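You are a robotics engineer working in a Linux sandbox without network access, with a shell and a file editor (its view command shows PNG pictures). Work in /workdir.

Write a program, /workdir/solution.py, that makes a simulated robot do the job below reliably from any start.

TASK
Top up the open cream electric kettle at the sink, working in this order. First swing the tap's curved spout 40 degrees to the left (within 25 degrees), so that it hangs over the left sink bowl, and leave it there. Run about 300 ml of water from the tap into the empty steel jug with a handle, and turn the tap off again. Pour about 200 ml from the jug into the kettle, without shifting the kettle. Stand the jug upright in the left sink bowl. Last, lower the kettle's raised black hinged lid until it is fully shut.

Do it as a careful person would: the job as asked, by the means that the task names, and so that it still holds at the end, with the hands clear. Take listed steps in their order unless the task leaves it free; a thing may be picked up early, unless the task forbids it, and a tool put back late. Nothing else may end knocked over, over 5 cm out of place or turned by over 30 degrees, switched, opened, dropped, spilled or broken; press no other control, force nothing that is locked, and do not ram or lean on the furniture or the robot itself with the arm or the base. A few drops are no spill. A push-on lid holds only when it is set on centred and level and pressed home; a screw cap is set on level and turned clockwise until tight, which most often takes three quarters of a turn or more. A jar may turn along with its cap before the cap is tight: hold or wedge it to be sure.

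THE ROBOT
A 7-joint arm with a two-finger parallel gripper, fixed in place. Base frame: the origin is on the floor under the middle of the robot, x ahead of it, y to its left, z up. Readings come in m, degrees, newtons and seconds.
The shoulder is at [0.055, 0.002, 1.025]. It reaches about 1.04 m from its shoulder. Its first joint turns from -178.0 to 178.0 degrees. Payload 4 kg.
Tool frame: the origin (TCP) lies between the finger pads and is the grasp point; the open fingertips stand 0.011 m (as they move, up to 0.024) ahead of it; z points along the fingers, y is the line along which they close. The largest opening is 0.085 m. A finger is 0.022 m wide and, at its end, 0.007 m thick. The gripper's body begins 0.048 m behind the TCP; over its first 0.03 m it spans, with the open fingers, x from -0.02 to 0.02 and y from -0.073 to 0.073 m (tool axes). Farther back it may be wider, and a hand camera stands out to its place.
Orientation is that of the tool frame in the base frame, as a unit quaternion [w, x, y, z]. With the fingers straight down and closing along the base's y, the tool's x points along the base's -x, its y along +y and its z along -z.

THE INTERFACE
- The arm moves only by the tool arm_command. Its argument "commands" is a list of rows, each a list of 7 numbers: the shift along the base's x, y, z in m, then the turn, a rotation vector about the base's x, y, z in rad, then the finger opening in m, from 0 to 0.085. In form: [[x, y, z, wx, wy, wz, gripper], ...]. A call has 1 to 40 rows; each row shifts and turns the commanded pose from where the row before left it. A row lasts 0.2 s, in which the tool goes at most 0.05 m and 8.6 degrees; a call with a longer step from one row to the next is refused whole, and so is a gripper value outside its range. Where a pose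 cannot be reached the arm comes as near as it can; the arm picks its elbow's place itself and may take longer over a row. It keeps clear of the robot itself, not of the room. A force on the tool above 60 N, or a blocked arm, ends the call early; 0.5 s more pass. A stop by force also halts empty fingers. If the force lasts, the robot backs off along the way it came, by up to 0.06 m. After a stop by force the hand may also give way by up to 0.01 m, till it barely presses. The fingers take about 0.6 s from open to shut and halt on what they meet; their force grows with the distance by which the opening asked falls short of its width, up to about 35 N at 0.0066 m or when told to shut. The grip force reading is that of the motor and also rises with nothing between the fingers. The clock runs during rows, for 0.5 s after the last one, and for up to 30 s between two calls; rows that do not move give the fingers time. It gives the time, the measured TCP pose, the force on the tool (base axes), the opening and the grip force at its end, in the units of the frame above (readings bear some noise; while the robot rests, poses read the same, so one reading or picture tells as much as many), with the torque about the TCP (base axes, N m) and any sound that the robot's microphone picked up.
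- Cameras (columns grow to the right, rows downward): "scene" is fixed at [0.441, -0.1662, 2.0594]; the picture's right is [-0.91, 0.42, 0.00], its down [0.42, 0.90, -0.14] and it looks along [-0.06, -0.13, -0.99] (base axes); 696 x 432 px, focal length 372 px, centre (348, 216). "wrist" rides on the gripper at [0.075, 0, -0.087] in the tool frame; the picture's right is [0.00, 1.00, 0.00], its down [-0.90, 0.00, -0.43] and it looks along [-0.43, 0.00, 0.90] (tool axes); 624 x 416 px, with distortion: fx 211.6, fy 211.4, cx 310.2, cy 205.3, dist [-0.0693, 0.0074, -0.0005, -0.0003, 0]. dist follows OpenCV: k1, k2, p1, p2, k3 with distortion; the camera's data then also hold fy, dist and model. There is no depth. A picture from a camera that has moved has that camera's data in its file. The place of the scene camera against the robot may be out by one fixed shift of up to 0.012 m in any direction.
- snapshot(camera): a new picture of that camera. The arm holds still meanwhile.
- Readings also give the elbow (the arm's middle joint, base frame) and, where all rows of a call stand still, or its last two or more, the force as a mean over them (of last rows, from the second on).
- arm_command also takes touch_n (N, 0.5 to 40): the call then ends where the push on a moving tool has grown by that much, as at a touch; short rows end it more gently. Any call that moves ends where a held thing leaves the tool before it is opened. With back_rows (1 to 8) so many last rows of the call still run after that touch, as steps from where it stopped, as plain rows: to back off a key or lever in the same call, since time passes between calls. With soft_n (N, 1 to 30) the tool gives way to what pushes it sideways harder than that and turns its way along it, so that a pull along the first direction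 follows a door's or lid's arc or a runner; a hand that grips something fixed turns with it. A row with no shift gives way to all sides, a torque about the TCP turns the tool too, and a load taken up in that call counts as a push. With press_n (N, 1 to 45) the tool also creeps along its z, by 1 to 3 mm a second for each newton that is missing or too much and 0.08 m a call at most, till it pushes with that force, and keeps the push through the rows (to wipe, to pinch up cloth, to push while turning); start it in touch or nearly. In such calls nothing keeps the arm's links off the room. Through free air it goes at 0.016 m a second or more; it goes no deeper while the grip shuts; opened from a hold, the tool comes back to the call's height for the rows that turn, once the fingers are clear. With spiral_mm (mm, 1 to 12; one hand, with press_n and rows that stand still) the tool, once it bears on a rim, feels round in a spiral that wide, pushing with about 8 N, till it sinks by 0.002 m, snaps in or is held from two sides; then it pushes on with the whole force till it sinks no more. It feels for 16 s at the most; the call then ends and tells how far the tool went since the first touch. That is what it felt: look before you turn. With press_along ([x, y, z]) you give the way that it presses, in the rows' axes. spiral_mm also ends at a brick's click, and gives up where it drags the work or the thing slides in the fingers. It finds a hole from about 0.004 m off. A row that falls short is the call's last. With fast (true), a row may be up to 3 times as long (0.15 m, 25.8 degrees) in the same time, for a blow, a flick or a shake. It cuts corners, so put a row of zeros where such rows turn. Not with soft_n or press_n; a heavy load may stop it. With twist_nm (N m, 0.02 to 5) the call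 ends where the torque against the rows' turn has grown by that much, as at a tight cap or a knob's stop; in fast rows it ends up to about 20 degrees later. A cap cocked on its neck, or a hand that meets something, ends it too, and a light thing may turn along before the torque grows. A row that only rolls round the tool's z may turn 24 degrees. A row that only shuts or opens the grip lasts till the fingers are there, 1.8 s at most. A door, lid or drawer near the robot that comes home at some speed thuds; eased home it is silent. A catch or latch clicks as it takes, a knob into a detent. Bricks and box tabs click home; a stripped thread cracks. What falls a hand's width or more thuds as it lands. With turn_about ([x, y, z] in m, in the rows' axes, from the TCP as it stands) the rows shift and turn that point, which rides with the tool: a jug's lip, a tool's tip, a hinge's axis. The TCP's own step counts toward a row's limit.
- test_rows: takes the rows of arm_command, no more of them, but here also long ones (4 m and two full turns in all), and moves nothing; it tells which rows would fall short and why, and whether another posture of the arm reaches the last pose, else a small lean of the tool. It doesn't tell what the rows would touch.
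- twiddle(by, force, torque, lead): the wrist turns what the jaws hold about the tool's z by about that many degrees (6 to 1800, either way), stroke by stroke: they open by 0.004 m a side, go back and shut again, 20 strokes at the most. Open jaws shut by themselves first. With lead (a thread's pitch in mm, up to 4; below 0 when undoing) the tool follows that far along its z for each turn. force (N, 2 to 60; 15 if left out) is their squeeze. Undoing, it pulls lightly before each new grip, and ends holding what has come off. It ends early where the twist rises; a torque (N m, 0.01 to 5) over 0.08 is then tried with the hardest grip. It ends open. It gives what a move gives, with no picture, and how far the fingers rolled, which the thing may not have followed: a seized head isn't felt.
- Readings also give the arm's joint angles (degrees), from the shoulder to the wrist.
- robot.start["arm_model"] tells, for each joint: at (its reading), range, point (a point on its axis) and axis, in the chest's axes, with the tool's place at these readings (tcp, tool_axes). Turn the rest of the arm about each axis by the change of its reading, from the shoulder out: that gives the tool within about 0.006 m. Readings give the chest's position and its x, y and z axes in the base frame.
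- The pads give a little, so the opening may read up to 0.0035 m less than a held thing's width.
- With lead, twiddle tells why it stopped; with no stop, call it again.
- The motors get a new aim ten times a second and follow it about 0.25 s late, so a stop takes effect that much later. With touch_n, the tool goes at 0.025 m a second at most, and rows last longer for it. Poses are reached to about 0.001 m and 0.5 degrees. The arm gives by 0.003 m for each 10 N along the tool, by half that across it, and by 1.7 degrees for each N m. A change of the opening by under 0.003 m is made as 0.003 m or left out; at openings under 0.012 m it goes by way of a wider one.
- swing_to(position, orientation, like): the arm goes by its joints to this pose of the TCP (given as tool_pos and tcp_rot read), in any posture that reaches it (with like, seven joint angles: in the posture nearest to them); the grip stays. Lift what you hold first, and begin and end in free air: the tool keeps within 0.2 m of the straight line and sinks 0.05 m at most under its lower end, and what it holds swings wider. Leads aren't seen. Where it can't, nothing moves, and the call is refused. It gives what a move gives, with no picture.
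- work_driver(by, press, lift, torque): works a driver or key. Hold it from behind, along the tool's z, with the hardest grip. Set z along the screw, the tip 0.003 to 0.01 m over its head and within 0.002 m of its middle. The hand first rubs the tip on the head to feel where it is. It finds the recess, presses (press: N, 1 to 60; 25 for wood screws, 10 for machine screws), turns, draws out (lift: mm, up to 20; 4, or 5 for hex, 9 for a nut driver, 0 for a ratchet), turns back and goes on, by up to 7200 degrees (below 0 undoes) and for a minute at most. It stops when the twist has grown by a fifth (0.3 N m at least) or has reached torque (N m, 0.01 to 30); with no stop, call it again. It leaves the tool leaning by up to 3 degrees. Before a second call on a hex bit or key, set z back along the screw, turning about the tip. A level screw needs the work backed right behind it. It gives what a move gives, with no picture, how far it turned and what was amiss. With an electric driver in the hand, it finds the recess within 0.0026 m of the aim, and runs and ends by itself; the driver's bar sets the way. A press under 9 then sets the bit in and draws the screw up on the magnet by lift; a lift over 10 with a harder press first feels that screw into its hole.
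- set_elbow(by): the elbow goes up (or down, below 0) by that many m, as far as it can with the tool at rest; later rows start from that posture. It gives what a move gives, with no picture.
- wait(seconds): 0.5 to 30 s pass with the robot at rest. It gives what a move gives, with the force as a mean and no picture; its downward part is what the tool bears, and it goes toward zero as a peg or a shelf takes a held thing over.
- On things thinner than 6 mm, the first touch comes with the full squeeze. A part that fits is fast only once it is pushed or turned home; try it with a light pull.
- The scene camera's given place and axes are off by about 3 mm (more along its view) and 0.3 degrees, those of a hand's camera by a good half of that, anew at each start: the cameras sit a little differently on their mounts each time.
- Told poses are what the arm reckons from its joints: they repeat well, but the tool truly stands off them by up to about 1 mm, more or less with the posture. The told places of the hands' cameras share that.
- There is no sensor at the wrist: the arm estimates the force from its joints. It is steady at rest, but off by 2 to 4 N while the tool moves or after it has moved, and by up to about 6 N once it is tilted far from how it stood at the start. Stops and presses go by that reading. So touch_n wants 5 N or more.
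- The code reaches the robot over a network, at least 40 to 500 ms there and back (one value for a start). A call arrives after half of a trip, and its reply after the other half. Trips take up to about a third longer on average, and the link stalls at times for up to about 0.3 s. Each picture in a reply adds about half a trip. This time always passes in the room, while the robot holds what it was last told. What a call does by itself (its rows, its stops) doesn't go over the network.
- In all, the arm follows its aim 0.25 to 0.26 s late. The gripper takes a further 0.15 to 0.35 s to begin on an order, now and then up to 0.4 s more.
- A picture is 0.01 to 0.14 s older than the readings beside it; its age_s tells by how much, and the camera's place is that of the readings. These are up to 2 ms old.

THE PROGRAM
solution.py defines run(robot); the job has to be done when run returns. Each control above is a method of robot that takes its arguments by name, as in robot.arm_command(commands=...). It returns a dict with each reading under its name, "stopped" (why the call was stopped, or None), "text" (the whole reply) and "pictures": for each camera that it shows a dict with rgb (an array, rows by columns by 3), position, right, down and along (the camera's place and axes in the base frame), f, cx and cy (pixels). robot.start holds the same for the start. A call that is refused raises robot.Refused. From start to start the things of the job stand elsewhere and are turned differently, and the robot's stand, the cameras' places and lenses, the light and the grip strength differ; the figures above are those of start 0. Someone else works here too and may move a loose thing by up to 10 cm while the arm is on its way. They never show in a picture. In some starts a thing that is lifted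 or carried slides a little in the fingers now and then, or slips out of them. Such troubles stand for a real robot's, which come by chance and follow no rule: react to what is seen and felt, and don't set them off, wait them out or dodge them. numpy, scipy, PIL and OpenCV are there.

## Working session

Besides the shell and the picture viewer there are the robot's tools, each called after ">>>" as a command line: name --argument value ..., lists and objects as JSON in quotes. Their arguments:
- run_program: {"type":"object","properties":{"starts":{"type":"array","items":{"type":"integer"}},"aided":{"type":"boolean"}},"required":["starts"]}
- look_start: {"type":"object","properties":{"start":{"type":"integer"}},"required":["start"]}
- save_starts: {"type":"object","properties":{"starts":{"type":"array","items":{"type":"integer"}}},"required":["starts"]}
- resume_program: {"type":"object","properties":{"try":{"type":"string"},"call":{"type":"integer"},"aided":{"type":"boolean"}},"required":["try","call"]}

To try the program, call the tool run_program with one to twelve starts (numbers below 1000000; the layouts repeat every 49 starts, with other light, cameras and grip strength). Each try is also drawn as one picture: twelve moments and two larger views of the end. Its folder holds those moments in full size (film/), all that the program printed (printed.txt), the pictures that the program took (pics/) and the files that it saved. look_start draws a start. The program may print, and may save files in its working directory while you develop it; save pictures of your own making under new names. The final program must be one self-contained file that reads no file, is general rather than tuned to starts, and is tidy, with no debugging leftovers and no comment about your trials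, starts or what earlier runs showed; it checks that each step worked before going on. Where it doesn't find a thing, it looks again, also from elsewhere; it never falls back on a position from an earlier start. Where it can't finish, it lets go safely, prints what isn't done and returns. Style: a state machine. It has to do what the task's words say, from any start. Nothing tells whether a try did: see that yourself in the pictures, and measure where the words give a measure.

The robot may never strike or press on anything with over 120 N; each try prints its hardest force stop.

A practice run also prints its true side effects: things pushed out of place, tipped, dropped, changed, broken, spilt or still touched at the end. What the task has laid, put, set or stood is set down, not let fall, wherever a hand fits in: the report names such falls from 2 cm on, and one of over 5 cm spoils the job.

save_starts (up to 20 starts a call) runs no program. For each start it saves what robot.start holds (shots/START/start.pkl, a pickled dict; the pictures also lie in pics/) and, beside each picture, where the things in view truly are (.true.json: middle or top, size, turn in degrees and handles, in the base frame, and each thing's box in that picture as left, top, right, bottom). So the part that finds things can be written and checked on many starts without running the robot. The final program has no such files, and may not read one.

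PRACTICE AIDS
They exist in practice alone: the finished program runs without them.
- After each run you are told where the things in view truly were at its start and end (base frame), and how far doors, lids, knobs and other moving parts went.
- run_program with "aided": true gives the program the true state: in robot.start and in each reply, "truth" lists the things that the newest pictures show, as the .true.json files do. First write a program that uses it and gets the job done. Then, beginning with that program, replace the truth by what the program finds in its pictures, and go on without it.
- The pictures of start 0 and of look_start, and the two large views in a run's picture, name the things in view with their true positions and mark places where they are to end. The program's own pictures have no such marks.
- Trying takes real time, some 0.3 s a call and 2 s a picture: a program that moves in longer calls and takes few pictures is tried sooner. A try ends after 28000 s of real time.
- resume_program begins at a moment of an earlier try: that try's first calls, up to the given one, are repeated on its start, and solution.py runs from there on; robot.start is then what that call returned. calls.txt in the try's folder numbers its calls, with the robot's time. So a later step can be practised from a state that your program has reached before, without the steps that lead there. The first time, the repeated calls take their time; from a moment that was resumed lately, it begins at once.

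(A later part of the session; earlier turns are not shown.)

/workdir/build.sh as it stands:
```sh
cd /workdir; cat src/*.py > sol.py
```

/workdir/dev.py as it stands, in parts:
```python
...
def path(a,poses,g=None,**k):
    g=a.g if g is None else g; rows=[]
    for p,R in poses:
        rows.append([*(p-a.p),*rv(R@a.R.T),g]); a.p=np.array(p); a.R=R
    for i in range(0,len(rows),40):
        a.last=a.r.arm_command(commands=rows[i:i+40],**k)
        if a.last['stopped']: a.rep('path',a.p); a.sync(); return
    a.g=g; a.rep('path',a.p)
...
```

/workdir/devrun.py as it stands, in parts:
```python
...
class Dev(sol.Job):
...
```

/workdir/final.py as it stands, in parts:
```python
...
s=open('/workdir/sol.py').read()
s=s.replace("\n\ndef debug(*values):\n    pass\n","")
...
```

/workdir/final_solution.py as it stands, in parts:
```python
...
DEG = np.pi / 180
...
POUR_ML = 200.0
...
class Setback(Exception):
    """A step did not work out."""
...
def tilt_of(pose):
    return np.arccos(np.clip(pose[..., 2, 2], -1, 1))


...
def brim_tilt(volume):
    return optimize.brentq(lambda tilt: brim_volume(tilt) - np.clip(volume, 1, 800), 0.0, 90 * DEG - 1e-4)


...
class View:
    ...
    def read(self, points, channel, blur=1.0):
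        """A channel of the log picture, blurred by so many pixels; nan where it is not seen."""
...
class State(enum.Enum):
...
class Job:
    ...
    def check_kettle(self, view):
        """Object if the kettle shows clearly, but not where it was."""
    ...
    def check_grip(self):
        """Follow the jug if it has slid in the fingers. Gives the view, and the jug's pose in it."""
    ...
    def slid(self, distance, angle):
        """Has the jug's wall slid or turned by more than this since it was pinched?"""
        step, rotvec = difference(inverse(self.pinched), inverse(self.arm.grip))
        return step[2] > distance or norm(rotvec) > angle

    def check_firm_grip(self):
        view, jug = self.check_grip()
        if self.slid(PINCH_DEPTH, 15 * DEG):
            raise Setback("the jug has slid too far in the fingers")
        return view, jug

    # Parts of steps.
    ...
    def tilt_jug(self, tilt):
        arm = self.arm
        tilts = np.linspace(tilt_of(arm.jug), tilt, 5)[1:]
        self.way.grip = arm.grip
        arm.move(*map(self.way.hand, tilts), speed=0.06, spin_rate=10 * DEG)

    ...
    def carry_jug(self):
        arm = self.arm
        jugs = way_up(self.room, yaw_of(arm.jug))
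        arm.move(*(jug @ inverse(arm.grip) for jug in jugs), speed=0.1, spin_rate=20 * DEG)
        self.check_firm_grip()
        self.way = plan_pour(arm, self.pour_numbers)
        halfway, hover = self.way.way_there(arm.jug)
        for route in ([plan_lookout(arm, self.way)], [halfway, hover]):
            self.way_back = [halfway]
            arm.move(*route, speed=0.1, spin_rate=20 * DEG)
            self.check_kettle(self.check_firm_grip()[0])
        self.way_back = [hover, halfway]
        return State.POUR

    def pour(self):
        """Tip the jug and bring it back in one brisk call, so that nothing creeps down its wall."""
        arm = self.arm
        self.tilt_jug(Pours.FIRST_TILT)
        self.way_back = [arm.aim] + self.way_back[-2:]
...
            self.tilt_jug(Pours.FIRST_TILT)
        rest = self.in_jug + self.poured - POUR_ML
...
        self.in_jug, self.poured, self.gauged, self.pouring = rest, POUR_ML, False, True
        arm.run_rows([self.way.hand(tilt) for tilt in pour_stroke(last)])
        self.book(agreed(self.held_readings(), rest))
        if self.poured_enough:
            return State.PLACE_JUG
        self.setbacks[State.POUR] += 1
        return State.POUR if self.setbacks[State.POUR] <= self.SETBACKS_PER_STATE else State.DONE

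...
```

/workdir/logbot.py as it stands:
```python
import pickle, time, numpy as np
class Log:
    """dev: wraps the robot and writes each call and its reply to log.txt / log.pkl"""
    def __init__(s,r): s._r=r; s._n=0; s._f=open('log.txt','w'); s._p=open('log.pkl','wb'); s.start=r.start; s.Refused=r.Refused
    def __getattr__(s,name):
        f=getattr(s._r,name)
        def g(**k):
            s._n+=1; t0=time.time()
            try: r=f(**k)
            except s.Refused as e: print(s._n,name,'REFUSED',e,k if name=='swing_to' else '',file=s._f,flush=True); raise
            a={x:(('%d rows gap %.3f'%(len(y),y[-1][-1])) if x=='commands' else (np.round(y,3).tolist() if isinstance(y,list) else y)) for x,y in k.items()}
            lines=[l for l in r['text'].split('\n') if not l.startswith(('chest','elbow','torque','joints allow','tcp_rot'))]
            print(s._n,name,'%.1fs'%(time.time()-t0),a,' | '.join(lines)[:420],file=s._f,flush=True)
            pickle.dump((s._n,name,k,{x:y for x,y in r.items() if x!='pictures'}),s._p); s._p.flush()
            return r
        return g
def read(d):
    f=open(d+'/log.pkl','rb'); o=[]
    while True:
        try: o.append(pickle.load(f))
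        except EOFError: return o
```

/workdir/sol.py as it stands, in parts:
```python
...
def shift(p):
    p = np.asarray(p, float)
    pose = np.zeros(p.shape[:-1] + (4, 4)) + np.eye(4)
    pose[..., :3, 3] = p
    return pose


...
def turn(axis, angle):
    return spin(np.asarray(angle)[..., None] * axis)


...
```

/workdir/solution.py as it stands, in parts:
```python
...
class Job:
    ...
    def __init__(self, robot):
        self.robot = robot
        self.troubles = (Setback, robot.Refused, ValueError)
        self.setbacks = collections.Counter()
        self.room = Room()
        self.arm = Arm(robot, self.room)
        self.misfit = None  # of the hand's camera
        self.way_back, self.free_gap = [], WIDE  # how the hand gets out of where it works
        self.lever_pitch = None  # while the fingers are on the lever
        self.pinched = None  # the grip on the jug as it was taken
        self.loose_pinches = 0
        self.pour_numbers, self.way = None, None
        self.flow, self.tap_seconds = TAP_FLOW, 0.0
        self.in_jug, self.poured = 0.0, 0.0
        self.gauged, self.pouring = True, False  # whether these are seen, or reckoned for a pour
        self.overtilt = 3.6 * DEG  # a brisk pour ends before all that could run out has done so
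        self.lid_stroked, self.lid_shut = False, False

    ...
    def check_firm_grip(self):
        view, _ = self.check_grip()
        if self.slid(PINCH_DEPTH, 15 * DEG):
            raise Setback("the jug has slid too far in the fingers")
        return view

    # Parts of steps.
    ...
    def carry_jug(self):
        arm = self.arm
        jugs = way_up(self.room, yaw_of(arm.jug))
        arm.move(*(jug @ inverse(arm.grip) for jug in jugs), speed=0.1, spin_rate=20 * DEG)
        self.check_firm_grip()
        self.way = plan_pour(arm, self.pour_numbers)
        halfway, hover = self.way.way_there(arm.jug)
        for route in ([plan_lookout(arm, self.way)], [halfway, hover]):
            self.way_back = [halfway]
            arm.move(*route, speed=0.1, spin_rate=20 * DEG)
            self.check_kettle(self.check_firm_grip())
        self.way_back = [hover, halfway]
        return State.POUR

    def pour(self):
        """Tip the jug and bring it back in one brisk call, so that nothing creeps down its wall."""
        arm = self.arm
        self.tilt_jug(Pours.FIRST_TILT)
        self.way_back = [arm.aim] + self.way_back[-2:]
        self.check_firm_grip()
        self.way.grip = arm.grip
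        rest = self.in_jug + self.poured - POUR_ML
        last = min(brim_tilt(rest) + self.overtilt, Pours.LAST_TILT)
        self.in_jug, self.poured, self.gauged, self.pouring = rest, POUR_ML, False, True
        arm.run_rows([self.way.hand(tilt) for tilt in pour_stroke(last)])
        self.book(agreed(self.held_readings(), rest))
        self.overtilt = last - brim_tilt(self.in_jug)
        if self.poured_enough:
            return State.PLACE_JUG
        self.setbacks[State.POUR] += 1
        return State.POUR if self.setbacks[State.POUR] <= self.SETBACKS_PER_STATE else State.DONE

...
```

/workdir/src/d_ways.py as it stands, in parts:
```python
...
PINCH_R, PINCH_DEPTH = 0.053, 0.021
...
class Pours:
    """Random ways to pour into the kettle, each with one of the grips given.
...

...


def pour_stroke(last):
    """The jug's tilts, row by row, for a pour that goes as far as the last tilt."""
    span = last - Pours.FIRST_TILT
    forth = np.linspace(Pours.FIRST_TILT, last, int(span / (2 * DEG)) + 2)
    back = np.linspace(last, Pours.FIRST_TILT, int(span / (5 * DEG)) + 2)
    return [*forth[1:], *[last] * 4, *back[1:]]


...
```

```bash
cd /workdir; cp fallback_034.py solution.py; python3 - <<'E'
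import re
p='src/e_job.py'; s=open(p).read()
def rep(a,b):
    global s
    assert s.count(a)==1,(a,s.count(a)); s=s.replace(a,b)
rep("""        self.overtilt = 3.6 * DEG  # a brisk pour ends before all that could run out has done so
""","")
rep("""        view, _ = self.check_grip()
        if self.slid(PINCH_DEPTH, 15 * DEG):
            raise Setback("the jug has slid too far in the fingers")
        return view
""","""        view, jug = self.check_grip()
        if self.slid(PINCH_DEPTH, 15 * DEG):
            raise Setback("the jug has slid too far in the fingers")
        return view, jug
""")
rep("self.check_kettle(self.check_firm_grip())","self.check_kettle(self.check_firm_grip()[0])")
rep("""        self.check_firm_grip()
        self.way.grip = arm.grip
        rest = self.in_jug + self.poured - POUR_ML
        last = min(brim_tilt(rest) + self.overtilt, Pours.LAST_TILT)
""","""        _, jug = self.check_firm_grip()
        lag = 0.7 * (tilt_of(arm.jug) - tilt_of(jug)) + 0.4 * DEG * self.setbacks[State.POUR]
        if self.way.grip is not arm.grip:
            self.tilt_jug(Pours.FIRST_TILT)
        rest = self.in_jug + self.poured - POUR_ML
        last = min(pour_tilt(self.in_jug, rest) + lag, Pours.LAST_TILT)
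""")
rep("""        self.overtilt = last - brim_tilt(self.in_jug)
""","")
open(p,'w').write(s)
p='src/d_ways.py'; s=open(p).read()
rep('''def pour_stroke(last):''','''def pour_tilt(volume, rest):
    """The tilt that leaves so many ml. A brisk pour ends before all that could run out has done so."""
    return brim_tilt(rest) + np.interp(volume - rest, [10, 40, 200], [1.8, 2.6, 3.6]) * DEG


def pour_stroke(last):''')
open(p,'w').write(s)
E
sh build.sh; python3 final.py; diff fallback_034.py final_solution.py; cat final.py | head -30
```

```text
1257a1258,1262
> def pour_tilt(volume, rest):
>     """The tilt that leaves so many ml. A brisk pour ends before all that could run out has done so."""
>     return brim_tilt(rest) + np.interp(volume - rest, [10, 40, 200], [1.8, 2.6, 3.6]) * DEG
> 
> 
1398d1402
<         self.overtilt = 3.6 * DEG  # a brisk pour ends before all that could run out has done so
1527c1531
<         view, _ = self.check_grip()
---
>         view, jug = self.check_grip()
1530c1534
<         return view
---
>         return view, jug
1788c1792
<             self.check_kettle(self.check_firm_grip())
---
>             self.check_kettle(self.check_firm_grip()[0])
1797,1798c1801,1804
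<         self.check_firm_grip()
<         self.way.grip = arm.grip
---
>         _, jug = self.check_firm_grip()
>         lag = 0.7 * (tilt_of(arm.jug) - tilt_of(jug)) + 0.4 * DEG * self.setbacks[State.POUR]
>         if self.way.grip is not arm.grip:
>             self.tilt_jug(Pours.FIRST_TILT)
1800c1806
<         last = min(brim_tilt(rest) + self.overtilt, Pours.LAST_TILT)
---
>         last = min(pour_tilt(self.in_jug, rest) + lag, Pours.LAST_TILT)
1804d1809
<         self.overtilt = last - brim_tilt(self.in_jug)
import re
s=open('/workdir/sol.py').read()
s=s.replace("\n\ndef debug(*values):\n    pass\n","")
s=''.join(l for l in s.splitlines(True) if not re.match(r'\s*debug\(',l))
assert 'debug' not in s
open('/workdir/final_solution.py','w').write(s)
```

```bash
cd /workdir; cat > exp_top.py <<'E'
import sys; sys.path.insert(0,'/workdir')
from devrun import *
import random
class Top(Dev):
    def pour(s):
        if not hasattr(s,'short'):
            s.short=random.Random(int(s.arm.reading['time']*1000)).choice([2.5,4,7]); real=sol.pour_tilt
            sol.pour_tilt=lambda v,r: real(v,r)-(s.short*DEG if v-r>150 else 0)
            if s.short==4:
                g=s.arm.grip; s.arm.grip=g@shift(0.012*Z)@turn(Y,3*DEG); print('grip put off')
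        r=Dev.pour(s); print('short',s.short,'in jug %.0f poured %.0f'%(s.in_jug,s.poured)); return r
def run(robot): Top(Log(robot)).run()
E
cp sol.py sol_run.py; printf "import sys; sys.path.insert(0,'/workdir')\nfrom exp_top import run\n" > solution.py
```

```text
(no output)
```

>>> run_program --starts '[374,376,368,370]' --aided true

```text
start 374: the program ran to its end; ended at 342 s after 130 calls; force stops 0; side effects: none; picture: runs/036_start374/film.png
truly, at the start (base frame, m): tap spout middle [0.425, -0.549, 1.193], turned to 0.0 degrees (shut 0.0, open 75.0); steel jug middle [0.621, -0.083, 0.96], turned -137.0 degrees; kettle middle [0.112, -0.553, 0.743], turned -98.0 degrees; left sink bowl top [0.438, -0.276, 0.645], turned -135.0 degrees; kettle lid middle [0.109, -0.575, 0.901], turned to 81.8 degrees (shut 0.0, open 82.0)
truly, at the end (base frame, m): tap spout middle [0.485, -0.528, 1.193], turned to -39.8 degrees (shut 0.0, open 75.0); steel jug middle [0.477, -0.3, 0.695], turned 169.0 degrees; kettle middle [0.112, -0.553, 0.743], turned -98.0 degrees; left sink bowl top [0.438, -0.276, 0.645], turned -135.0 degrees; kettle lid middle [0.116, -0.525, 0.844], turned to -0.0 degrees (shut 0.0, open 82.0); tap lever middle [0.44, -0.606, 0.967], turned to -0.0 degrees (shut 0.0, open 50.0); spray head middle [0.49, -0.398, 1.056], turned to 10.0 degrees (shut 0.0, open 30.0); kettle switch middle [0.013, -0.564, 0.667], turned to 0.0 degrees (shut 0.0, open 14.0); washing-up liquid bottle middle [0.411, -0.773, 1.01], turned -129.0 degrees; bottle cap middle [0.411, -0.773, 1.13], turned -129.0 degrees
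truly, parts that move: tap spout turns from 0 (shut) to 75 (open) degrees: 0 at the start, -39.8 to 0.2 on the way, -39.8 at the end; kettle lid turns from 0 (shut) to 82 (open) degrees: 81.8 at the start, -0 to 81.8 on the way, -0 at the end; spray head turns from 0 (shut) to 30 (open) degrees: 10 at the start, 10 to 10 on the way, 10 at the end; teal tongs arm turns from -3 (shut) to 4 (open) degrees: -3 at the start, -3 to -3 on the way, -3 at the end; tongs arm turns from 0 (shut) to 20 (open) degrees: -0 at the start, -0 to -0 on the way, -0 at the end; tap lever turns from 0 (shut) to 50 (open) degrees: 0 at the start, 0 to 17 on the way, -0 at the end; kettle switch turns from 0 (shut) to 14 (open) degrees: 0 at the start, 0 to 0 on the way, 0 at the end
grip put off
short 4 in jug 130 poured 163
short 4 in jug 92 poured 202
Ran about 293 ml and poured about 202 ml.
The job is done.

start 376: the program ran to its end; ended at 395 s after 151 calls; force stops 0; side effects: none; picture: runs/036_start376/film.png
truly, at the start (base frame, m): tap spout middle [0.425, -0.62, 1.193], turned to 0.0 degrees (shut 0.0, open 75.0); steel jug middle [0.711, -0.06, 0.96], turned 50.0 degrees; kettle middle [0.132, -0.598, 0.743], turned -161.0 degrees; left sink bowl top [0.438, -0.346, 0.645], turned -135.0 degrees; kettle lid middle [0.112, -0.606, 0.901], turned to 81.8 degrees (shut 0.0, open 82.0)
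truly, at the end (base frame, m): tap spout middle [0.486, -0.598, 1.193], turned to -40.4 degrees (shut 0.0, open 75.0); steel jug middle [0.443, -0.368, 0.695], turned 9.0 degrees; kettle middle [0.132, -0.598, 0.743], turned -161.0 degrees; left sink bowl top [0.438, -0.346, 0.645], turned -135.0 degrees; kettle lid middle [0.159, -0.589, 0.844], turned to -0.0 degrees (shut 0.0, open 82.0); tap lever middle [0.44, -0.676, 0.967], turned to -0.0 degrees (shut 0.0, open 50.0); spray head middle [0.492, -0.469, 1.056], turned to 9.9 degrees (shut 0.0, open 30.0); kettle switch middle [0.078, -0.515, 0.667], turned to 0.0 degrees (shut 0.0, open 14.0); washing-up liquid bottle middle [0.412, -0.842, 1.01], turned -129.0 degrees; bottle cap middle [0.412, -0.842, 1.13], turned -129.0 degrees
truly, parts that move: tap spout turns from 0 (shut) to 75 (open) degrees: 0 at the start, -40.4 to 0 on the way, -40.4 at the end; kettle lid turns from 0 (shut) to 82 (open) degrees: 81.8 at the start, -0 to 81.8 on the way, -0 at the end; spray head turns from 0 (shut) to 30 (open) degrees: 10 at the start, 9.9 to 10 on the way, 9.9 at the end; teal tongs arm turns from -3 (shut) to 4 (open) degrees: -3 at the start, -3 to -3 on the way, -3 at the end; tap lever turns from 0 (shut) to 50 (open) degrees: 0 at the start, 0 to 16.5 on the way, -0 at the end; tongs arm turns from 0 (shut) to 20 (open) degrees: -0 at the start, -0 to -0 on the way, -0 at the end; kettle switch turns from 0 (shut) to 14 (open) degrees: 0 at the start, 0 to 0 on the way, 0 at the end
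Trying to carry the jug to the kettle: the jug has slid too far in the fingers.
grip put off
short 4 in jug 135 poured 157
short 4 in jug 97 poured 196
Ran about 293 ml and poured about 196 ml.
The job is done.

start 368: the program ran to its end; ended at 337 s after 128 calls; force stops 0; side effects: none; picture: runs/036_start368/film.png
truly, at the start (base frame, m): tap spout middle [0.425, -0.62, 1.193], turned to 0.0 degrees (shut 0.0, open 75.0); steel jug middle [0.64, -0.127, 0.96], turned 21.0 degrees; kettle middle [0.123, -0.588, 0.743], turned -121.0 degrees; left sink bowl top [0.438, -0.346, 0.645], turned -135.0 degrees; kettle lid middle [0.112, -0.606, 0.901], turned to 81.8 degrees (shut 0.0, open 82.0)
truly, at the end (base frame, m): tap spout middle [0.485, -0.598, 1.193], turned to -39.8 degrees (shut 0.0, open 75.0); steel jug middle [0.437, -0.359, 0.695], turned -12.0 degrees; kettle middle [0.123, -0.588, 0.743], turned -122.0 degrees; left sink bowl top [0.438, -0.346, 0.645], turned -135.0 degrees; kettle lid middle [0.138, -0.564, 0.844], turned to -0.0 degrees (shut 0.0, open 82.0); spray head middle [0.49, -0.469, 1.056], turned to 10.0 degrees (shut 0.0, open 30.0); tap lever middle [0.44, -0.676, 0.967], turned to -0.0 degrees (shut 0.0, open 50.0); kettle switch middle [0.028, -0.558, 0.667], turned to 0.0 degrees (shut 0.0, open 14.0); washing-up liquid bottle middle [0.412, -0.842, 1.01], turned -129.0 degrees
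truly, parts that move: tap spout turns from 0 (shut) to 75 (open) degrees: 0 at the start, -39.8 to 0 on the way, -39.8 at the end; kettle lid turns from 0 (shut) to 82 (open) degrees: 81.8 at the start, -0 to 81.8 on the way, -0 at the end; spray head turns from 0 (shut) to 30 (open) degrees: 10 at the start, 10 to 10 on the way, 10 at the end; teal tongs arm turns from -3 (shut) to 4 (open) degrees: -3 at the start, -3 to -3 on the way, -3 at the end; tongs arm turns from 0 (shut) to 20 (open) degrees: -0 at the start, -0 to -0 on the way, -0 at the end; tap lever turns from 0 (shut) to 50 (open) degrees: 0 at the start, 0 to 0.1 on the way, -0 at the end; kettle switch turns from 0 (shut) to 14 (open) degrees: 0 at the start, 0 to 0 on the way, 0 at the end
grip put off
short 4 in jug 144 poured 148
short 4 in jug 101 poured 192
Ran about 293 ml and poured about 192 ml.
The job is done.

start 370: the program ran to its end; ended at 352 s after 130 calls; force stops 0; side effects: none; picture: runs/036_start370/film.png
truly, at the start (base frame, m): tap spout middle [0.495, -0.62, 1.193], turned to 0.0 degrees (shut 0.0, open 75.0); steel jug middle [0.744, -0.158, 0.96], turned -158.0 degrees; kettle middle [0.268, -0.767, 0.743], turned 1.0 degrees; left sink bowl top [0.509, -0.346, 0.645], turned -135.0 degrees; kettle lid middle [0.289, -0.766, 0.901], turned to 81.8 degrees (shut 0.0, open 82.0)
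truly, at the end (base frame, m): tap spout middle [0.556, -0.598, 1.193], turned to -39.8 degrees (shut 0.0, open 75.0); steel jug middle [0.544, -0.364, 0.695], turned -171.0 degrees; kettle middle [0.268, -0.767, 0.743], turned 1.0 degrees; left sink bowl top [0.509, -0.346, 0.645], turned -135.0 degrees; kettle lid middle [0.24, -0.767, 0.844], turned to -0.0 degrees (shut 0.0, open 82.0); tap lever middle [0.511, -0.676, 0.967], turned to -0.0 degrees (shut 0.0, open 50.0); washing-up liquid bottle middle [0.525, -0.8, 1.01], turned -129.0 degrees; bottle cap middle [0.525, -0.8, 1.13], turned -129.0 degrees; kettle switch middle [0.293, -0.863, 0.667], turned to 0.0 degrees (shut 0.0, open 14.0); spray head middle [0.561, -0.469, 1.056], turned to 10.0 degrees (shut 0.0, open 30.0)
truly, parts that move: tap spout turns from 0 (shut) to 75 (open) degrees: 0 at the start, -39.8 to 0 on the way, -39.8 at the end; kettle lid turns from 0 (shut) to 82 (open) degrees: 81.8 at the start, -0 to 81.8 on the way, -0 at the end; spray head turns from 0 (shut) to 30 (open) degrees: 10 at the start, 10 to 10 on the way, 10 at the end; tap lever turns from 0 (shut) to 50 (open) degrees: 0 at the start, 0 to 16 on the way, -0 at the end; teal tongs arm turns from -3 (shut) to 4 (open) degrees: -3 at the start, -3 to -3 on the way, -3 at the end; tongs arm turns from 0 (shut) to 20 (open) degrees: -0 at the start, -0 to -0 on the way, -0 at the end; kettle switch turns from 0 (shut) to 14 (open) degrees: 0 at the start, 0 to 0 on the way, 0 at the end
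grip put off
short 4 in jug 151 poured 152
short 4 in jug 112 poured 190
Ran about 303 ml and poured about 190 ml.
The job is done.
```

```bash
cd /workdir; cp final_solution.py solution.py; python3 -m py_compile solution.py && wc -l solution.py; grep -n "open(\|debug\|pickle" solution.py
```

```text
1892 solution.py
```

>>> run_program --starts '[379,380,381,382,383,384,385,386,387,388,389,390]'

```text
start 379: the program ran to its end; ended at 328 s after 122 calls; force stops 0; side effects: none; picture: runs/037_start379/film.png
truly, at the start (base frame, m): tap spout middle [0.688, -0.088, 1.193], turned to 0.0 degrees (shut 0.0, open 75.0); steel jug middle [0.593, 0.367, 0.96], turned 2.0 degrees; kettle middle [0.624, -0.364, 0.743], turned 118.0 degrees; left sink bowl top [0.505, 0.115, 0.645], turned -90.0 degrees; kettle lid middle [0.614, -0.345, 0.901], turned to 81.8 degrees (shut 0.0, open 82.0); spray head middle [0.56, -0.071, 1.056], turned to 10.0 degrees (shut 0.0, open 30.0); tap lever middle [0.74, -0.117, 0.967], turned to 0.0 degrees (shut 0.0, open 50.0); bottle cap middle [0.837, -0.24, 1.13], turned -84.0 degrees; washing-up liquid bottle middle [0.837, -0.24, 1.01], turned -84.0 degrees
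truly, at the end (base frame, m): tap spout middle [0.716, -0.03, 1.193], turned to -39.7 degrees (shut 0.0, open 75.0); steel jug middle [0.566, 0.079, 0.695], turned -166.0 degrees; kettle middle [0.624, -0.364, 0.743], turned 118.0 degrees; kettle lid middle [0.637, -0.389, 0.844], turned to -0.0 degrees (shut 0.0, open 82.0); washing-up liquid bottle middle [0.837, -0.24, 1.01], turned -84.0 degrees; tap lever middle [0.74, -0.117, 0.967], turned to -0.0 degrees (shut 0.0, open 50.0); bottle cap middle [0.837, -0.24, 1.13], turned -84.0 degrees; kettle switch middle [0.698, -0.298, 0.667], turned to 0.0 degrees (shut 0.0, open 14.0); spray head middle [0.628, 0.065, 1.056], turned to 10.0 degrees (shut 0.0, open 30.0)
truly, parts that move: tap spout turns from 0 (shut) to 75 (open) degrees: 0 at the start, -39.7 to 0 on the way, -39.7 at the end; kettle lid turns from 0 (shut) to 82 (open) degrees: 81.8 at the start, -0 to 81.8 on the way, -0 at the end; spray head turns from 0 (shut) to 30 (open) degrees: 10 at the start, 10 to 10 on the way, 10 at the end; tap lever turns from 0 (shut) to 50 (open) degrees: 0 at the start, 0 to 16.6 on the way, -0 at the end; teal tongs arm turns from -3 (shut) to 4 (open) degrees: -3 at the start, -3 to -3 on the way, -3 at the end; tongs arm turns from 0 (shut) to 20 (open) degrees: -0 at the start, -0 to -0 on the way, -0 at the end; kettle switch turns from 0 (shut) to 14 (open) degrees: 0 at the start, 0 to 0 on the way, 0 at the end
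Ran about 289 ml and poured about 192 ml.
The job is done.

start 380: the program ran to its end; ended at 345 s after 116 calls; force stops 0; side effects: none; picture: runs/037_start380/film.png
truly, at the start (base frame, m): tap spout middle [0.495, -0.62, 1.193], turned to 0.0 degrees (shut 0.0, open 75.0); steel jug middle [0.728, -0.127, 0.96], turned 100.0 degrees; kettle middle [0.123, -0.689, 0.743], turned -124.0 degrees; left sink bowl top [0.509, -0.346, 0.645], turned -135.0 degrees; kettle lid middle [0.111, -0.707, 0.901], turned to 81.8 degrees (shut 0.0, open 82.0)
truly, at the end (base frame, m): tap spout middle [0.556, -0.598, 1.193], turned to -40.1 degrees (shut 0.0, open 75.0); steel jug middle [0.532, -0.388, 0.695], turned 103.0 degrees; kettle middle [0.123, -0.689, 0.743], turned -124.0 degrees; left sink bowl top [0.509, -0.346, 0.645], turned -135.0 degrees; kettle lid middle [0.139, -0.666, 0.844], turned to -0.0 degrees (shut 0.0, open 82.0); kettle switch middle [0.03, -0.654, 0.667], turned to 0.0 degrees (shut 0.0, open 14.0); tap lever middle [0.511, -0.676, 0.967], turned to -0.0 degrees (shut 0.0, open 50.0); washing-up liquid bottle middle [0.478, -0.847, 1.01], turned -129.0 degrees; bottle cap middle [0.478, -0.847, 1.13], turned -129.0 degrees; spray head middle [0.562, -0.469, 1.056], turned to 9.9 degrees (shut 0.0, open 30.0)
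truly, parts that move: tap spout turns from 0 (shut) to 75 (open) degrees: 0 at the start, -40.1 to 0 on the way, -40.1 at the end; kettle lid turns from 0 (shut) to 82 (open) degrees: 81.8 at the start, -0 to 81.8 on the way, -0 at the end; spray head turns from 0 (shut) to 30 (open) degrees: 10 at the start, 9.9 to 10 on the way, 9.9 at the end; teal tongs arm turns from -3 (shut) to 4 (open) degrees: -3 at the start, -3 to -3 on the way, -3 at the end; tap lever turns from 0 (shut) to 50 (open) degrees: 0 at the start, 0 to 16.3 on the way, -0 at the end; tongs arm turns from 0 (shut) to 20 (open) degrees: -0 at the start, -0 to -0 on the way, -0 at the end; kettle switch turns from 0 (shut) to 14 (open) degrees: 0 at the start, 0 to 0 on the way, 0 at the end
Ran about 299 ml and poured about 191 ml.
The job is done.

start 381: the program ran to its end; ended at 340 s after 125 calls; force stops 0; side effects: none; picture: runs/037_start381/film.png
truly, at the start (base frame, m): tap spout middle [0.495, -0.549, 1.193], turned to 0.0 degrees (shut 0.0, open 75.0); steel jug middle [0.821, 0.038, 0.96], turned 164.0 degrees; kettle middle [0.088, -0.573, 0.743], turned 81.0 degrees; left sink bowl top [0.509, -0.276, 0.645], turned -135.0 degrees; kettle lid middle [0.091, -0.551, 0.901], turned to 82.0 degrees (shut 0.0, open 82.0)
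truly, at the end (base frame, m): tap spout middle [0.557, -0.528, 1.193], turned to -40.4 degrees (shut 0.0, open 75.0); steel jug middle [0.54, -0.312, 0.695], turned 124.0 degrees; kettle middle [0.088, -0.573, 0.743], turned 81.0 degrees; left sink bowl top [0.509, -0.276, 0.645], turned -135.0 degrees; kettle lid middle [0.083, -0.6, 0.844], turned to -0.0 degrees (shut 0.0, open 82.0); kettle switch middle [0.187, -0.564, 0.667], turned to 0.0 degrees (shut 0.0, open 14.0); tap lever middle [0.511, -0.606, 0.967], turned to -0.0 degrees (shut 0.0, open 50.0)
truly, parts that move: tap spout turns from 0 (shut) to 75 (open) degrees: 0 at the start, -40.5 to 0 on the way, -40.4 at the end; kettle lid turns from 0 (shut) to 82 (open) degrees: 82 at the start, -0 to 82 on the way, -0 at the end; spray head turns from 0 (shut) to 30 (open) degrees: 10 at the start, 10 to 10 on the way, 10 at the end; tap lever turns from 0 (shut) to 50 (open) degrees: 0 at the start, 0 to 16.5 on the way, -0 at the end; tongs arm turns from 0 (shut) to 20 (open) degrees: -0 at the start, -0 to -0 on the way, -0 at the end; teal tongs arm turns from -3 (shut) to 4 (open) degrees: -2.4 at the start, -2.4 to -2.4 on the way, -2.4 at the end; kettle switch turns from 0 (shut) to 14 (open) degrees: 0 at the start, 0 to 0 on the way, 0 at the end
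Ran about 298 ml and poured about 188 ml.
The job is done.

start 382: the program ran to its end; ended at 296 s after 117 calls; force stops 0; side effects: none; picture: runs/037_start382/film.png
truly, at the start (base frame, m): tap spout middle [0.495, -0.549, 1.193], turned to 0.0 degrees (shut 0.0, open 75.0); steel jug middle [0.809, 0.015, 0.96], turned -179.0 degrees; kettle middle [0.172, -0.564, 0.743], turned 73.0 degrees; left sink bowl top [0.509, -0.276, 0.645], turned -135.0 degrees; kettle lid middle [0.178, -0.543, 0.901], turned to 81.8 degrees (shut 0.0, open 82.0)
truly, at the end (base frame, m): tap spout middle [0.557, -0.528, 1.193], turned to -40.4 degrees (shut 0.0, open 75.0); steel jug middle [0.55, -0.299, 0.695], turned 164.0 degrees; kettle middle [0.172, -0.564, 0.743], turned 73.0 degrees; left sink bowl top [0.509, -0.276, 0.645], turned -135.0 degrees; kettle lid middle [0.163, -0.591, 0.844], turned to -0.0 degrees (shut 0.0, open 82.0); tap lever middle [0.511, -0.606, 0.967], turned to -0.0 degrees (shut 0.0, open 50.0); kettle switch middle [0.271, -0.57, 0.667], turned to 0.0 degrees (shut 0.0, open 14.0); washing-up liquid bottle middle [0.528, -0.727, 1.01], turned -129.0 degrees; spray head middle [0.563, -0.398, 1.056], turned to 10.0 degrees (shut 0.0, open 30.0); bottle cap middle [0.528, -0.727, 1.13], turned -129.0 degrees
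truly, parts that move: tap spout turns from 0 (shut) to 75 (open) degrees: 0 at the start, -40.4 to 0 on the way, -40.4 at the end; kettle lid turns from 0 (shut) to 82 (open) degrees: 81.8 at the start, -0 to 81.8 on the way, -0 at the end; spray head turns from 0 (shut) to 30 (open) degrees: 10 at the start, 10 to 10 on the way, 10 at the end; tap lever turns from 0 (shut) to 50 (open) degrees: 0 at the start, 0 to 16.4 on the way, -0 at the end; teal tongs arm turns from -3 (shut) to 4 (open) degrees: -3 at the start, -3 to -3 on the way, -3 at the end; tongs arm turns from 0 (shut) to 20 (open) degrees: -0 at the start, -0 to -0 on the way, -0 at the end; kettle switch turns from 0 (shut) to 14 (open) degrees: 0 at the start, 0 to 0 on the way, 0 at the end
Ran about 293 ml and poured about 191 ml.
The job is done.

start 383: the program ran to its end; ended at 503 s after 181 calls; force stops 0; side effects: none; picture: runs/037_start383/film.png
truly, at the start (base frame, m): tap spout middle [0.389, -0.584, 1.193], turned to 0.0 degrees (shut 0.0, open 75.0); steel jug middle [0.836, 0.035, 0.96], turned 166.0 degrees; kettle middle [0.149, -0.591, 0.743], turned -28.0 degrees; left sink bowl top [0.403, -0.311, 0.645], turned -135.0 degrees; kettle lid middle [0.168, -0.601, 0.901], turned to 81.8 degrees (shut 0.0, open 82.0)
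truly, at the end (base frame, m): tap spout middle [0.451, -0.563, 1.193], turned to -40.5 degrees (shut 0.0, open 75.0); steel jug middle [0.441, -0.34, 0.695], turned 151.0 degrees; kettle middle [0.149, -0.591, 0.743], turned -28.0 degrees; left sink bowl top [0.403, -0.311, 0.645], turned -135.0 degrees; kettle lid middle [0.124, -0.577, 0.844], turned to -0.0 degrees (shut 0.0, open 82.0); tap lever middle [0.405, -0.641, 0.967], turned to -0.0 degrees (shut 0.0, open 50.0); spray head middle [0.457, -0.434, 1.056], turned to 10.0 degrees (shut 0.0, open 30.0); washing-up liquid bottle middle [0.433, -0.751, 1.01], turned -129.0 degrees; kettle switch middle [0.125, -0.688, 0.667], turned to 0.0 degrees (shut 0.0, open 14.0); bottle cap middle [0.433, -0.751, 1.13], turned -129.0 degrees
truly, parts that move: tap spout turns from 0 (shut) to 75 (open) degrees: 0 at the start, -40.5 to 0 on the way, -40.5 at the end; kettle lid turns from 0 (shut) to 82 (open) degrees: 81.8 at the start, -0 to 81.8 on the way, -0 at the end; spray head turns from 0 (shut) to 30 (open) degrees: 10 at the start, 10 to 10 on the way, 10 at the end; teal tongs arm turns from -3 (shut) to 4 (open) degrees: -1.7 at the start, -1.7 to -1.7 on the way, -1.7 at the end; tongs arm turns from 0 (shut) to 20 (open) degrees: -0 at the start, -0 to -0 on the way, -0 at the end; tap lever turns from 0 (shut) to 50 (open) degrees: 0 at the start, 0 to 15.6 on the way, -0 at the end; kettle switch turns from 0 (shut) to 14 (open) degrees: 0 at the start, 0 to 0 on the way, 0 at the end
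Trying to pick up the jug: the jug has moved.
Trying to turn the tap off: the lever is not at its stop.
Trying to turn the tap off: the lever is not at its stop.
Trying to take the full jug: the jug gives way in the fingers.
Ran about 304 ml and poured about 197 ml.
The job is done.

start 384: the program ran to its end; ended at 318 s after 118 calls; force stops 0; side effects: none; picture: runs/037_start384/film.png
truly, at the start (base frame, m): tap spout middle [0.425, -0.549, 1.193], turned to 0.0 degrees (shut 0.0, open 75.0); steel jug middle [0.689, -0.07, 0.96], turned -140.0 degrees; kettle middle [0.142, -0.541, 0.743], turned -93.0 degrees; left sink bowl top [0.438, -0.276, 0.645], turned -135.0 degrees; kettle lid middle [0.141, -0.563, 0.901], turned to 81.8 degrees (shut 0.0, open 82.0)
truly, at the end (base frame, m): tap spout middle [0.484, -0.528, 1.193], turned to -39.1 degrees (shut 0.0, open 75.0); steel jug middle [0.477, -0.302, 0.695], turned 164.0 degrees; kettle middle [0.142, -0.541, 0.743], turned -93.0 degrees; kettle lid middle [0.144, -0.513, 0.844], turned to -0.0 degrees (shut 0.0, open 82.0); tap lever middle [0.44, -0.606, 0.967], turned to -0.0 degrees (shut 0.0, open 50.0); spray head middle [0.487, -0.398, 1.056], turned to 10.0 degrees (shut 0.0, open 30.0); kettle switch middle [0.044, -0.56, 0.667], turned to 0.0 degrees (shut 0.0, open 14.0); washing-up liquid bottle middle [0.449, -0.735, 1.01], turned -129.0 degrees; bottle cap middle [0.449, -0.735, 1.13], turned -129.0 degrees
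truly, parts that move: tap spout turns from 0 (shut) to 75 (open) degrees: 0 at the start, -39.1 to 0.7 on the way, -39.1 at the end; kettle lid turns from 0 (shut) to 82 (open) degrees: 81.8 at the start, -0 to 81.8 on the way, -0 at the end; spray head turns from 0 (shut) to 30 (open) degrees: 10 at the start, 10 to 10 on the way, 10 at the end; teal tongs arm turns from -3 (shut) to 4 (open) degrees: -3 at the start, -3 to -3 on the way, -3 at the end; tap lever turns from 0 (shut) to 50 (open) degrees: 0 at the start, 0 to 17.3 on the way, -0 at the end; tongs arm turns from 0 (shut) to 20 (open) degrees: -0 at the start, -0 to -0 on the way, -0 at the end; kettle switch turns from 0 (shut) to 14 (open) degrees: 0 at the start, 0 to 0 on the way, 0 at the end
Ran about 297 ml and poured about 193 ml.
The job is done.

start 385: the program ran to its end; ended at 366 s after 126 calls; force stops 0; side effects: none; picture: runs/037_start385/film.png
truly, at the start (base frame, m): tap spout middle [0.46, -0.584, 1.193], turned to 0.0 degrees (shut 0.0, open 75.0); steel jug middle [0.77, -0.024, 0.96], turned 32.0 degrees; kettle middle [0.099, -0.565, 0.743], turned -4.0 degrees; left sink bowl top [0.474, -0.311, 0.645], turned -135.0 degrees; kettle lid middle [0.122, -0.566, 0.901], turned to 82.0 degrees (shut 0.0, open 82.0)
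truly, at the end (base frame, m): tap spout middle [0.52, -0.563, 1.193], turned to -39.6 degrees (shut 0.0, open 75.0); steel jug middle [0.476, -0.329, 0.695], turned -4.0 degrees; kettle middle [0.099, -0.565, 0.743], turned -4.0 degrees; left sink bowl top [0.474, -0.311, 0.645], turned -135.0 degrees; kettle lid middle [0.072, -0.562, 0.844], turned to -0.0 degrees (shut 0.0, open 82.0); kettle switch middle [0.116, -0.663, 0.667], turned to 0.0 degrees (shut 0.0, open 14.0); tap lever middle [0.476, -0.641, 0.967], turned to -0.0 degrees (shut 0.0, open 50.0)
truly, parts that move: tap spout turns from 0 (shut) to 75 (open) degrees: 0 at the start, -39.6 to 0.4 on the way, -39.6 at the end; kettle lid turns from 0 (shut) to 82 (open) degrees: 82 at the start, -0 to 82 on the way, -0 at the end; spray head turns from 0 (shut) to 30 (open) degrees: 10 at the start, 10 to 10 on the way, 10 at the end; teal tongs arm turns from -3 (shut) to 4 (open) degrees: -3 at the start, -3 to -3 on the way, -3 at the end; tap lever turns from 0 (shut) to 50 (open) degrees: 0 at the start, 0 to 16.4 on the way, -0 at the end; tongs arm turns from 0 (shut) to 20 (open) degrees: -0 at the start, -0 to -0 on the way, -0 at the end; kettle switch turns from 0 (shut) to 14 (open) degrees: 0 at the start, 0 to 0 on the way, 0 at the end
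Ran about 296 ml and poured about 194 ml.
The job is done.

start 386: the program ran to its end; ended at 362 s after 118 calls; force stops 0; side effects: none; picture: runs/037_start386/film.png
truly, at the start (base frame, m): tap spout middle [0.425, -0.62, 1.193], turned to 0.0 degrees (shut 0.0, open 75.0); steel jug middle [0.771, -0.055, 0.96], turned 38.0 degrees; kettle middle [0.171, -0.638, 0.743], turned 175.0 degrees; left sink bowl top [0.438, -0.346, 0.645], turned -135.0 degrees; kettle lid middle [0.149, -0.636, 0.901], turned to 81.8 degrees (shut 0.0, open 82.0)
truly, at the end (base frame, m): tap spout middle [0.486, -0.598, 1.193], turned to -40.1 degrees (shut 0.0, open 75.0); steel jug middle [0.446, -0.355, 0.695], turned -24.0 degrees; kettle middle [0.171, -0.638, 0.743], turned 175.0 degrees; left sink bowl top [0.438, -0.346, 0.645], turned -135.0 degrees; kettle lid middle [0.199, -0.641, 0.844], turned to -0.0 degrees (shut 0.0, open 82.0); tap lever middle [0.44, -0.676, 0.967], turned to -0.0 degrees (shut 0.0, open 50.0); spray head middle [0.491, -0.469, 1.056], turned to 9.9 degrees (shut 0.0, open 30.0); washing-up liquid bottle middle [0.468, -0.786, 1.01], turned -129.0 degrees; bottle cap middle [0.468, -0.786, 1.13], turned -129.0 degrees; kettle switch middle [0.156, -0.539, 0.667], turned to 0.0 degrees (shut 0.0, open 14.0)
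truly, parts that move: tap spout turns from 0 (shut) to 75 (open) degrees: 0 at the start, -40.1 to 0 on the way, -40.1 at the end; kettle lid turns from 0 (shut) to 82 (open) degrees: 81.8 at the start, -0 to 81.8 on the way, -0 at the end; spray head turns from 0 (shut) to 30 (open) degrees: 10 at the start, 9.9 to 10 on the way, 9.9 at the end; tap lever turns from 0 (shut) to 50 (open) degrees: 0 at the start, 0 to 16.2 on the way, -0 at the end; teal tongs arm turns from -3 (shut) to 4 (open) degrees: -1.9 at the start, -1.9 to -1.9 on the way, -1.9 at the end; tongs arm turns from 0 (shut) to 20 (open) degrees: -0 at the start, -0 to -0 on the way, -0 at the end; kettle switch turns from 0 (shut) to 14 (open) degrees: 0 at the start, 0 to 0 on the way, 0 at the end
Ran about 302 ml and poured about 194 ml.
The job is done.

start 387: the program ran to its end; ended at 370 s after 128 calls; force stops 0; side effects: none; picture: runs/037_start387/film.png
truly, at the start (base frame, m): tap spout middle [0.495, -0.62, 1.193], turned to 0.0 degrees (shut 0.0, open 75.0); steel jug middle [0.79, -0.083, 0.96], turned 62.0 degrees; kettle middle [0.223, -0.737, 0.743], turned -11.0 degrees; left sink bowl top [0.509, -0.346, 0.645], turned -135.0 degrees; kettle lid middle [0.245, -0.741, 0.901], turned to 81.8 degrees (shut 0.0, open 82.0)
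truly, at the end (base frame, m): tap spout middle [0.556, -0.598, 1.193], turned to -39.9 degrees (shut 0.0, open 75.0); steel jug middle [0.509, -0.365, 0.695], turned -14.0 degrees; kettle middle [0.223, -0.737, 0.743], turned -11.0 degrees; left sink bowl top [0.509, -0.346, 0.645], turned -135.0 degrees; kettle lid middle [0.196, -0.731, 0.844], turned to -0.0 degrees (shut 0.0, open 82.0); tap lever middle [0.511, -0.676, 0.967], turned to -0.0 degrees (shut 0.0, open 50.0); washing-up liquid bottle middle [0.532, -0.793, 1.01], turned -129.0 degrees; bottle cap middle [0.532, -0.793, 1.13], turned -129.0 degrees; kettle switch middle [0.227, -0.837, 0.667], turned to 0.0 degrees (shut 0.0, open 14.0); spray head middle [0.561, -0.469, 1.056], turned to 10.0 degrees (shut 0.0, open 30.0)
truly, parts that move: tap spout turns from 0 (shut) to 75 (open) degrees: 0 at the start, -39.9 to 0 on the way, -39.9 at the end; kettle lid turns from 0 (shut) to 82 (open) degrees: 81.8 at the start, -0 to 81.8 on the way, -0 at the end; spray head turns from 0 (shut) to 30 (open) degrees: 10 at the start, 10 to 10 on the way, 10 at the end; tap lever turns from 0 (shut) to 50 (open) degrees: 0 at the start, 0 to 16.3 on the way, -0 at the end; teal tongs arm turns from -3 (shut) to 4 (open) degrees: -3 at the start, -3 to -3 on the way, -3 at the end; tongs arm turns from 0 (shut) to 20 (open) degrees: -0 at the start, -0 to -0 on the way, -0 at the end; kettle switch turns from 0 (shut) to 14 (open) degrees: 0 at the start, 0 to 0 on the way, 0 at the end
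Ran about 295 ml and poured about 196 ml.
The job is done.

start 388: the program ran to its end; ended at 352 s after 138 calls; force stops 0; side effects: none; picture: runs/037_start388/film.png
truly, at the start (base frame, m): tap spout middle [0.531, -0.584, 1.193], turned to 0.0 degrees (shut 0.0, open 75.0); steel jug middle [0.768, -0.119, 0.96], turned 5.0 degrees; kettle middle [0.32, -0.703, 0.743], turned -131.0 degrees; left sink bowl top [0.544, -0.311, 0.645], turned -135.0 degrees; kettle lid middle [0.306, -0.72, 0.901], turned to 81.8 degrees (shut 0.0, open 82.0)
truly, at the end (base frame, m): tap spout middle [0.592, -0.563, 1.193], turned to -40.1 degrees (shut 0.0, open 75.0); steel jug middle [0.528, -0.358, 0.695], turned -29.0 degrees; kettle middle [0.32, -0.703, 0.743], turned -131.0 degrees; left sink bowl top [0.544, -0.311, 0.645], turned -135.0 degrees; kettle lid middle [0.338, -0.682, 0.844], turned to -0.0 degrees (shut 0.0, open 82.0); tap lever middle [0.546, -0.641, 0.967], turned to -0.0 degrees (shut 0.0, open 50.0); washing-up liquid bottle middle [0.564, -0.762, 1.01], turned -129.0 degrees; bottle cap middle [0.564, -0.762, 1.13], turned -129.0 degrees; spray head middle [0.597, -0.433, 1.056], turned to 10.0 degrees (shut 0.0, open 30.0); kettle switch middle [0.231, -0.659, 0.667], turned to 0.0 degrees (shut 0.0, open 14.0)
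truly, parts that move: tap spout turns from 0 (shut) to 75 (open) degrees: 0 at the start, -40.1 to 0 on the way, -40.1 at the end; kettle lid turns from 0 (shut) to 82 (open) degrees: 81.8 at the start, -0 to 81.8 on the way, -0 at the end; spray head turns from 0 (shut) to 30 (open) degrees: 10 at the start, 10 to 10 on the way, 10 at the end; teal tongs arm turns from -3 (shut) to 4 (open) degrees: -3 at the start, -3 to -3 on the way, -3 at the end; tap lever turns from 0 (shut) to 50 (open) degrees: 0 at the start, 0 to 16 on the way, -0 at the end; tongs arm turns from 0 (shut) to 20 (open) degrees: -0 at the start, -0 to -0 on the way, -0 at the end; kettle switch turns from 0 (shut) to 14 (open) degrees: 0 at the start, 0 to 0 on the way, 0 at the end
Ran about 287 ml and poured about 191 ml.
The job is done.

start 389: the program ran to its end; ended at 348 s after 133 calls; force stops 0; side effects: none; picture: runs/037_start389/film.png
truly, at the start (base frame, m): tap spout middle [0.46, -0.584, 1.193], turned to 0.0 degrees (shut 0.0, open 75.0); steel jug middle [0.738, -0.06, 0.96], turned 77.0 degrees; kettle middle [0.297, -0.666, 0.743], turned -125.0 degrees; left sink bowl top [0.474, -0.311, 0.645], turned -135.0 degrees; kettle lid middle [0.286, -0.685, 0.901], turned to 81.8 degrees (shut 0.0, open 82.0)
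truly, at the end (base frame, m): tap spout middle [0.521, -0.563, 1.193], turned to -40.0 degrees (shut 0.0, open 75.0); steel jug middle [0.48, -0.335, 0.695], turned 23.0 degrees; kettle middle [0.297, -0.666, 0.743], turned -125.0 degrees; left sink bowl top [0.474, -0.311, 0.645], turned -135.0 degrees; kettle lid middle [0.314, -0.644, 0.844], turned to -0.0 degrees (shut 0.0, open 82.0); tap lever middle [0.476, -0.641, 0.967], turned to -0.0 degrees (shut 0.0, open 50.0); washing-up liquid bottle middle [0.448, -0.807, 1.01], turned -129.0 degrees; spray head middle [0.526, -0.433, 1.056], turned to 10.0 degrees (shut 0.0, open 30.0); bottle cap middle [0.448, -0.807, 1.13], turned -129.0 degrees; kettle switch middle [0.204, -0.631, 0.667], turned to 0.0 degrees (shut 0.0, open 14.0)
truly, parts that move: tap spout turns from 0 (shut) to 75 (open) degrees: 0 at the start, -40 to 0 on the way, -40 at the end; kettle lid turns from 0 (shut) to 82 (open) degrees: 81.8 at the start, -0 to 81.8 on the way, -0 at the end; spray head turns from 0 (shut) to 30 (open) degrees: 10 at the start, 10 to 10 on the way, 10 at the end; teal tongs arm turns from -3 (shut) to 4 (open) degrees: -3 at the start, -3 to -3 on the way, -3 at the end; tongs arm turns from 0 (shut) to 20 (open) degrees: -0 at the start, -0 to -0 on the way, -0 at the end; tap lever turns from 0 (shut) to 50 (open) degrees: 0 at the start, 0 to 16.3 on the way, -0 at the end; kettle switch turns from 0 (shut) to 14 (open) degrees: 0 at the start, 0 to 0 on the way, 0 at the end
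Trying to pick up the jug: the jug has moved.
Ran about 309 ml and poured about 189 ml.
The job is done.

start 390: the program ran to its end; ended at 305 s after 118 calls; force stops 0; side effects: none; picture: runs/037_start390/film.png
truly, at the start (base frame, m): tap spout middle [0.531, -0.584, 1.193], turned to 0.0 degrees (shut 0.0, open 75.0); steel jug middle [0.816, -0.066, 0.96], turned -48.0 degrees; kettle middle [0.238, -0.649, 0.743], turned 120.0 degrees; left sink bowl top [0.544, -0.311, 0.645], turned -135.0 degrees; kettle lid middle [0.226, -0.63, 0.901], turned to 81.8 degrees (shut 0.0, open 82.0)
truly, at the end (base frame, m): tap spout middle [0.591, -0.563, 1.193], turned to -39.7 degrees (shut 0.0, open 75.0); steel jug middle [0.547, -0.316, 0.695], turned -36.0 degrees; kettle middle [0.238, -0.649, 0.743], turned 120.0 degrees; left sink bowl top [0.544, -0.311, 0.645], turned -135.0 degrees; kettle lid middle [0.251, -0.673, 0.844], turned to -0.0 degrees (shut 0.0, open 82.0); tap lever middle [0.546, -0.641, 0.967], turned to -0.0 degrees (shut 0.0, open 50.0); washing-up liquid bottle middle [0.511, -0.814, 1.01], turned -129.0 degrees; bottle cap middle [0.511, -0.814, 1.13], turned -129.0 degrees; kettle switch middle [0.31, -0.58, 0.667], turned to 0.0 degrees (shut 0.0, open 14.0); spray head middle [0.596, -0.433, 1.056], turned to 10.0 degrees (shut 0.0, open 30.0)
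truly, parts that move: tap spout turns from 0 (shut) to 75 (open) degrees: 0 at the start, -39.7 to 0.1 on the way, -39.7 at the end; kettle lid turns from 0 (shut) to 82 (open) degrees: 81.8 at the start, -0 to 81.8 on the way, -0 at the end; spray head turns from 0 (shut) to 30 (open) degrees: 10 at the start, 10 to 10 on the way, 10 at the end; teal tongs arm turns from -3 (shut) to 4 (open) degrees: -3 at the start, -3 to -3 on the way, -3 at the end; tongs arm turns from 0 (shut) to 20 (open) degrees: -0 at the start, -0 to -0 on the way, -0 at the end; tap lever turns from 0 (shut) to 50 (open) degrees: 0 at the start, 0 to 16.6 on the way, -0 at the end; kettle switch turns from 0 (shut) to 14 (open) degrees: 0 at the start, 0 to 0 on the way, 0 at the end
Ran about 293 ml and poured about 195 ml.
The job is done.
```

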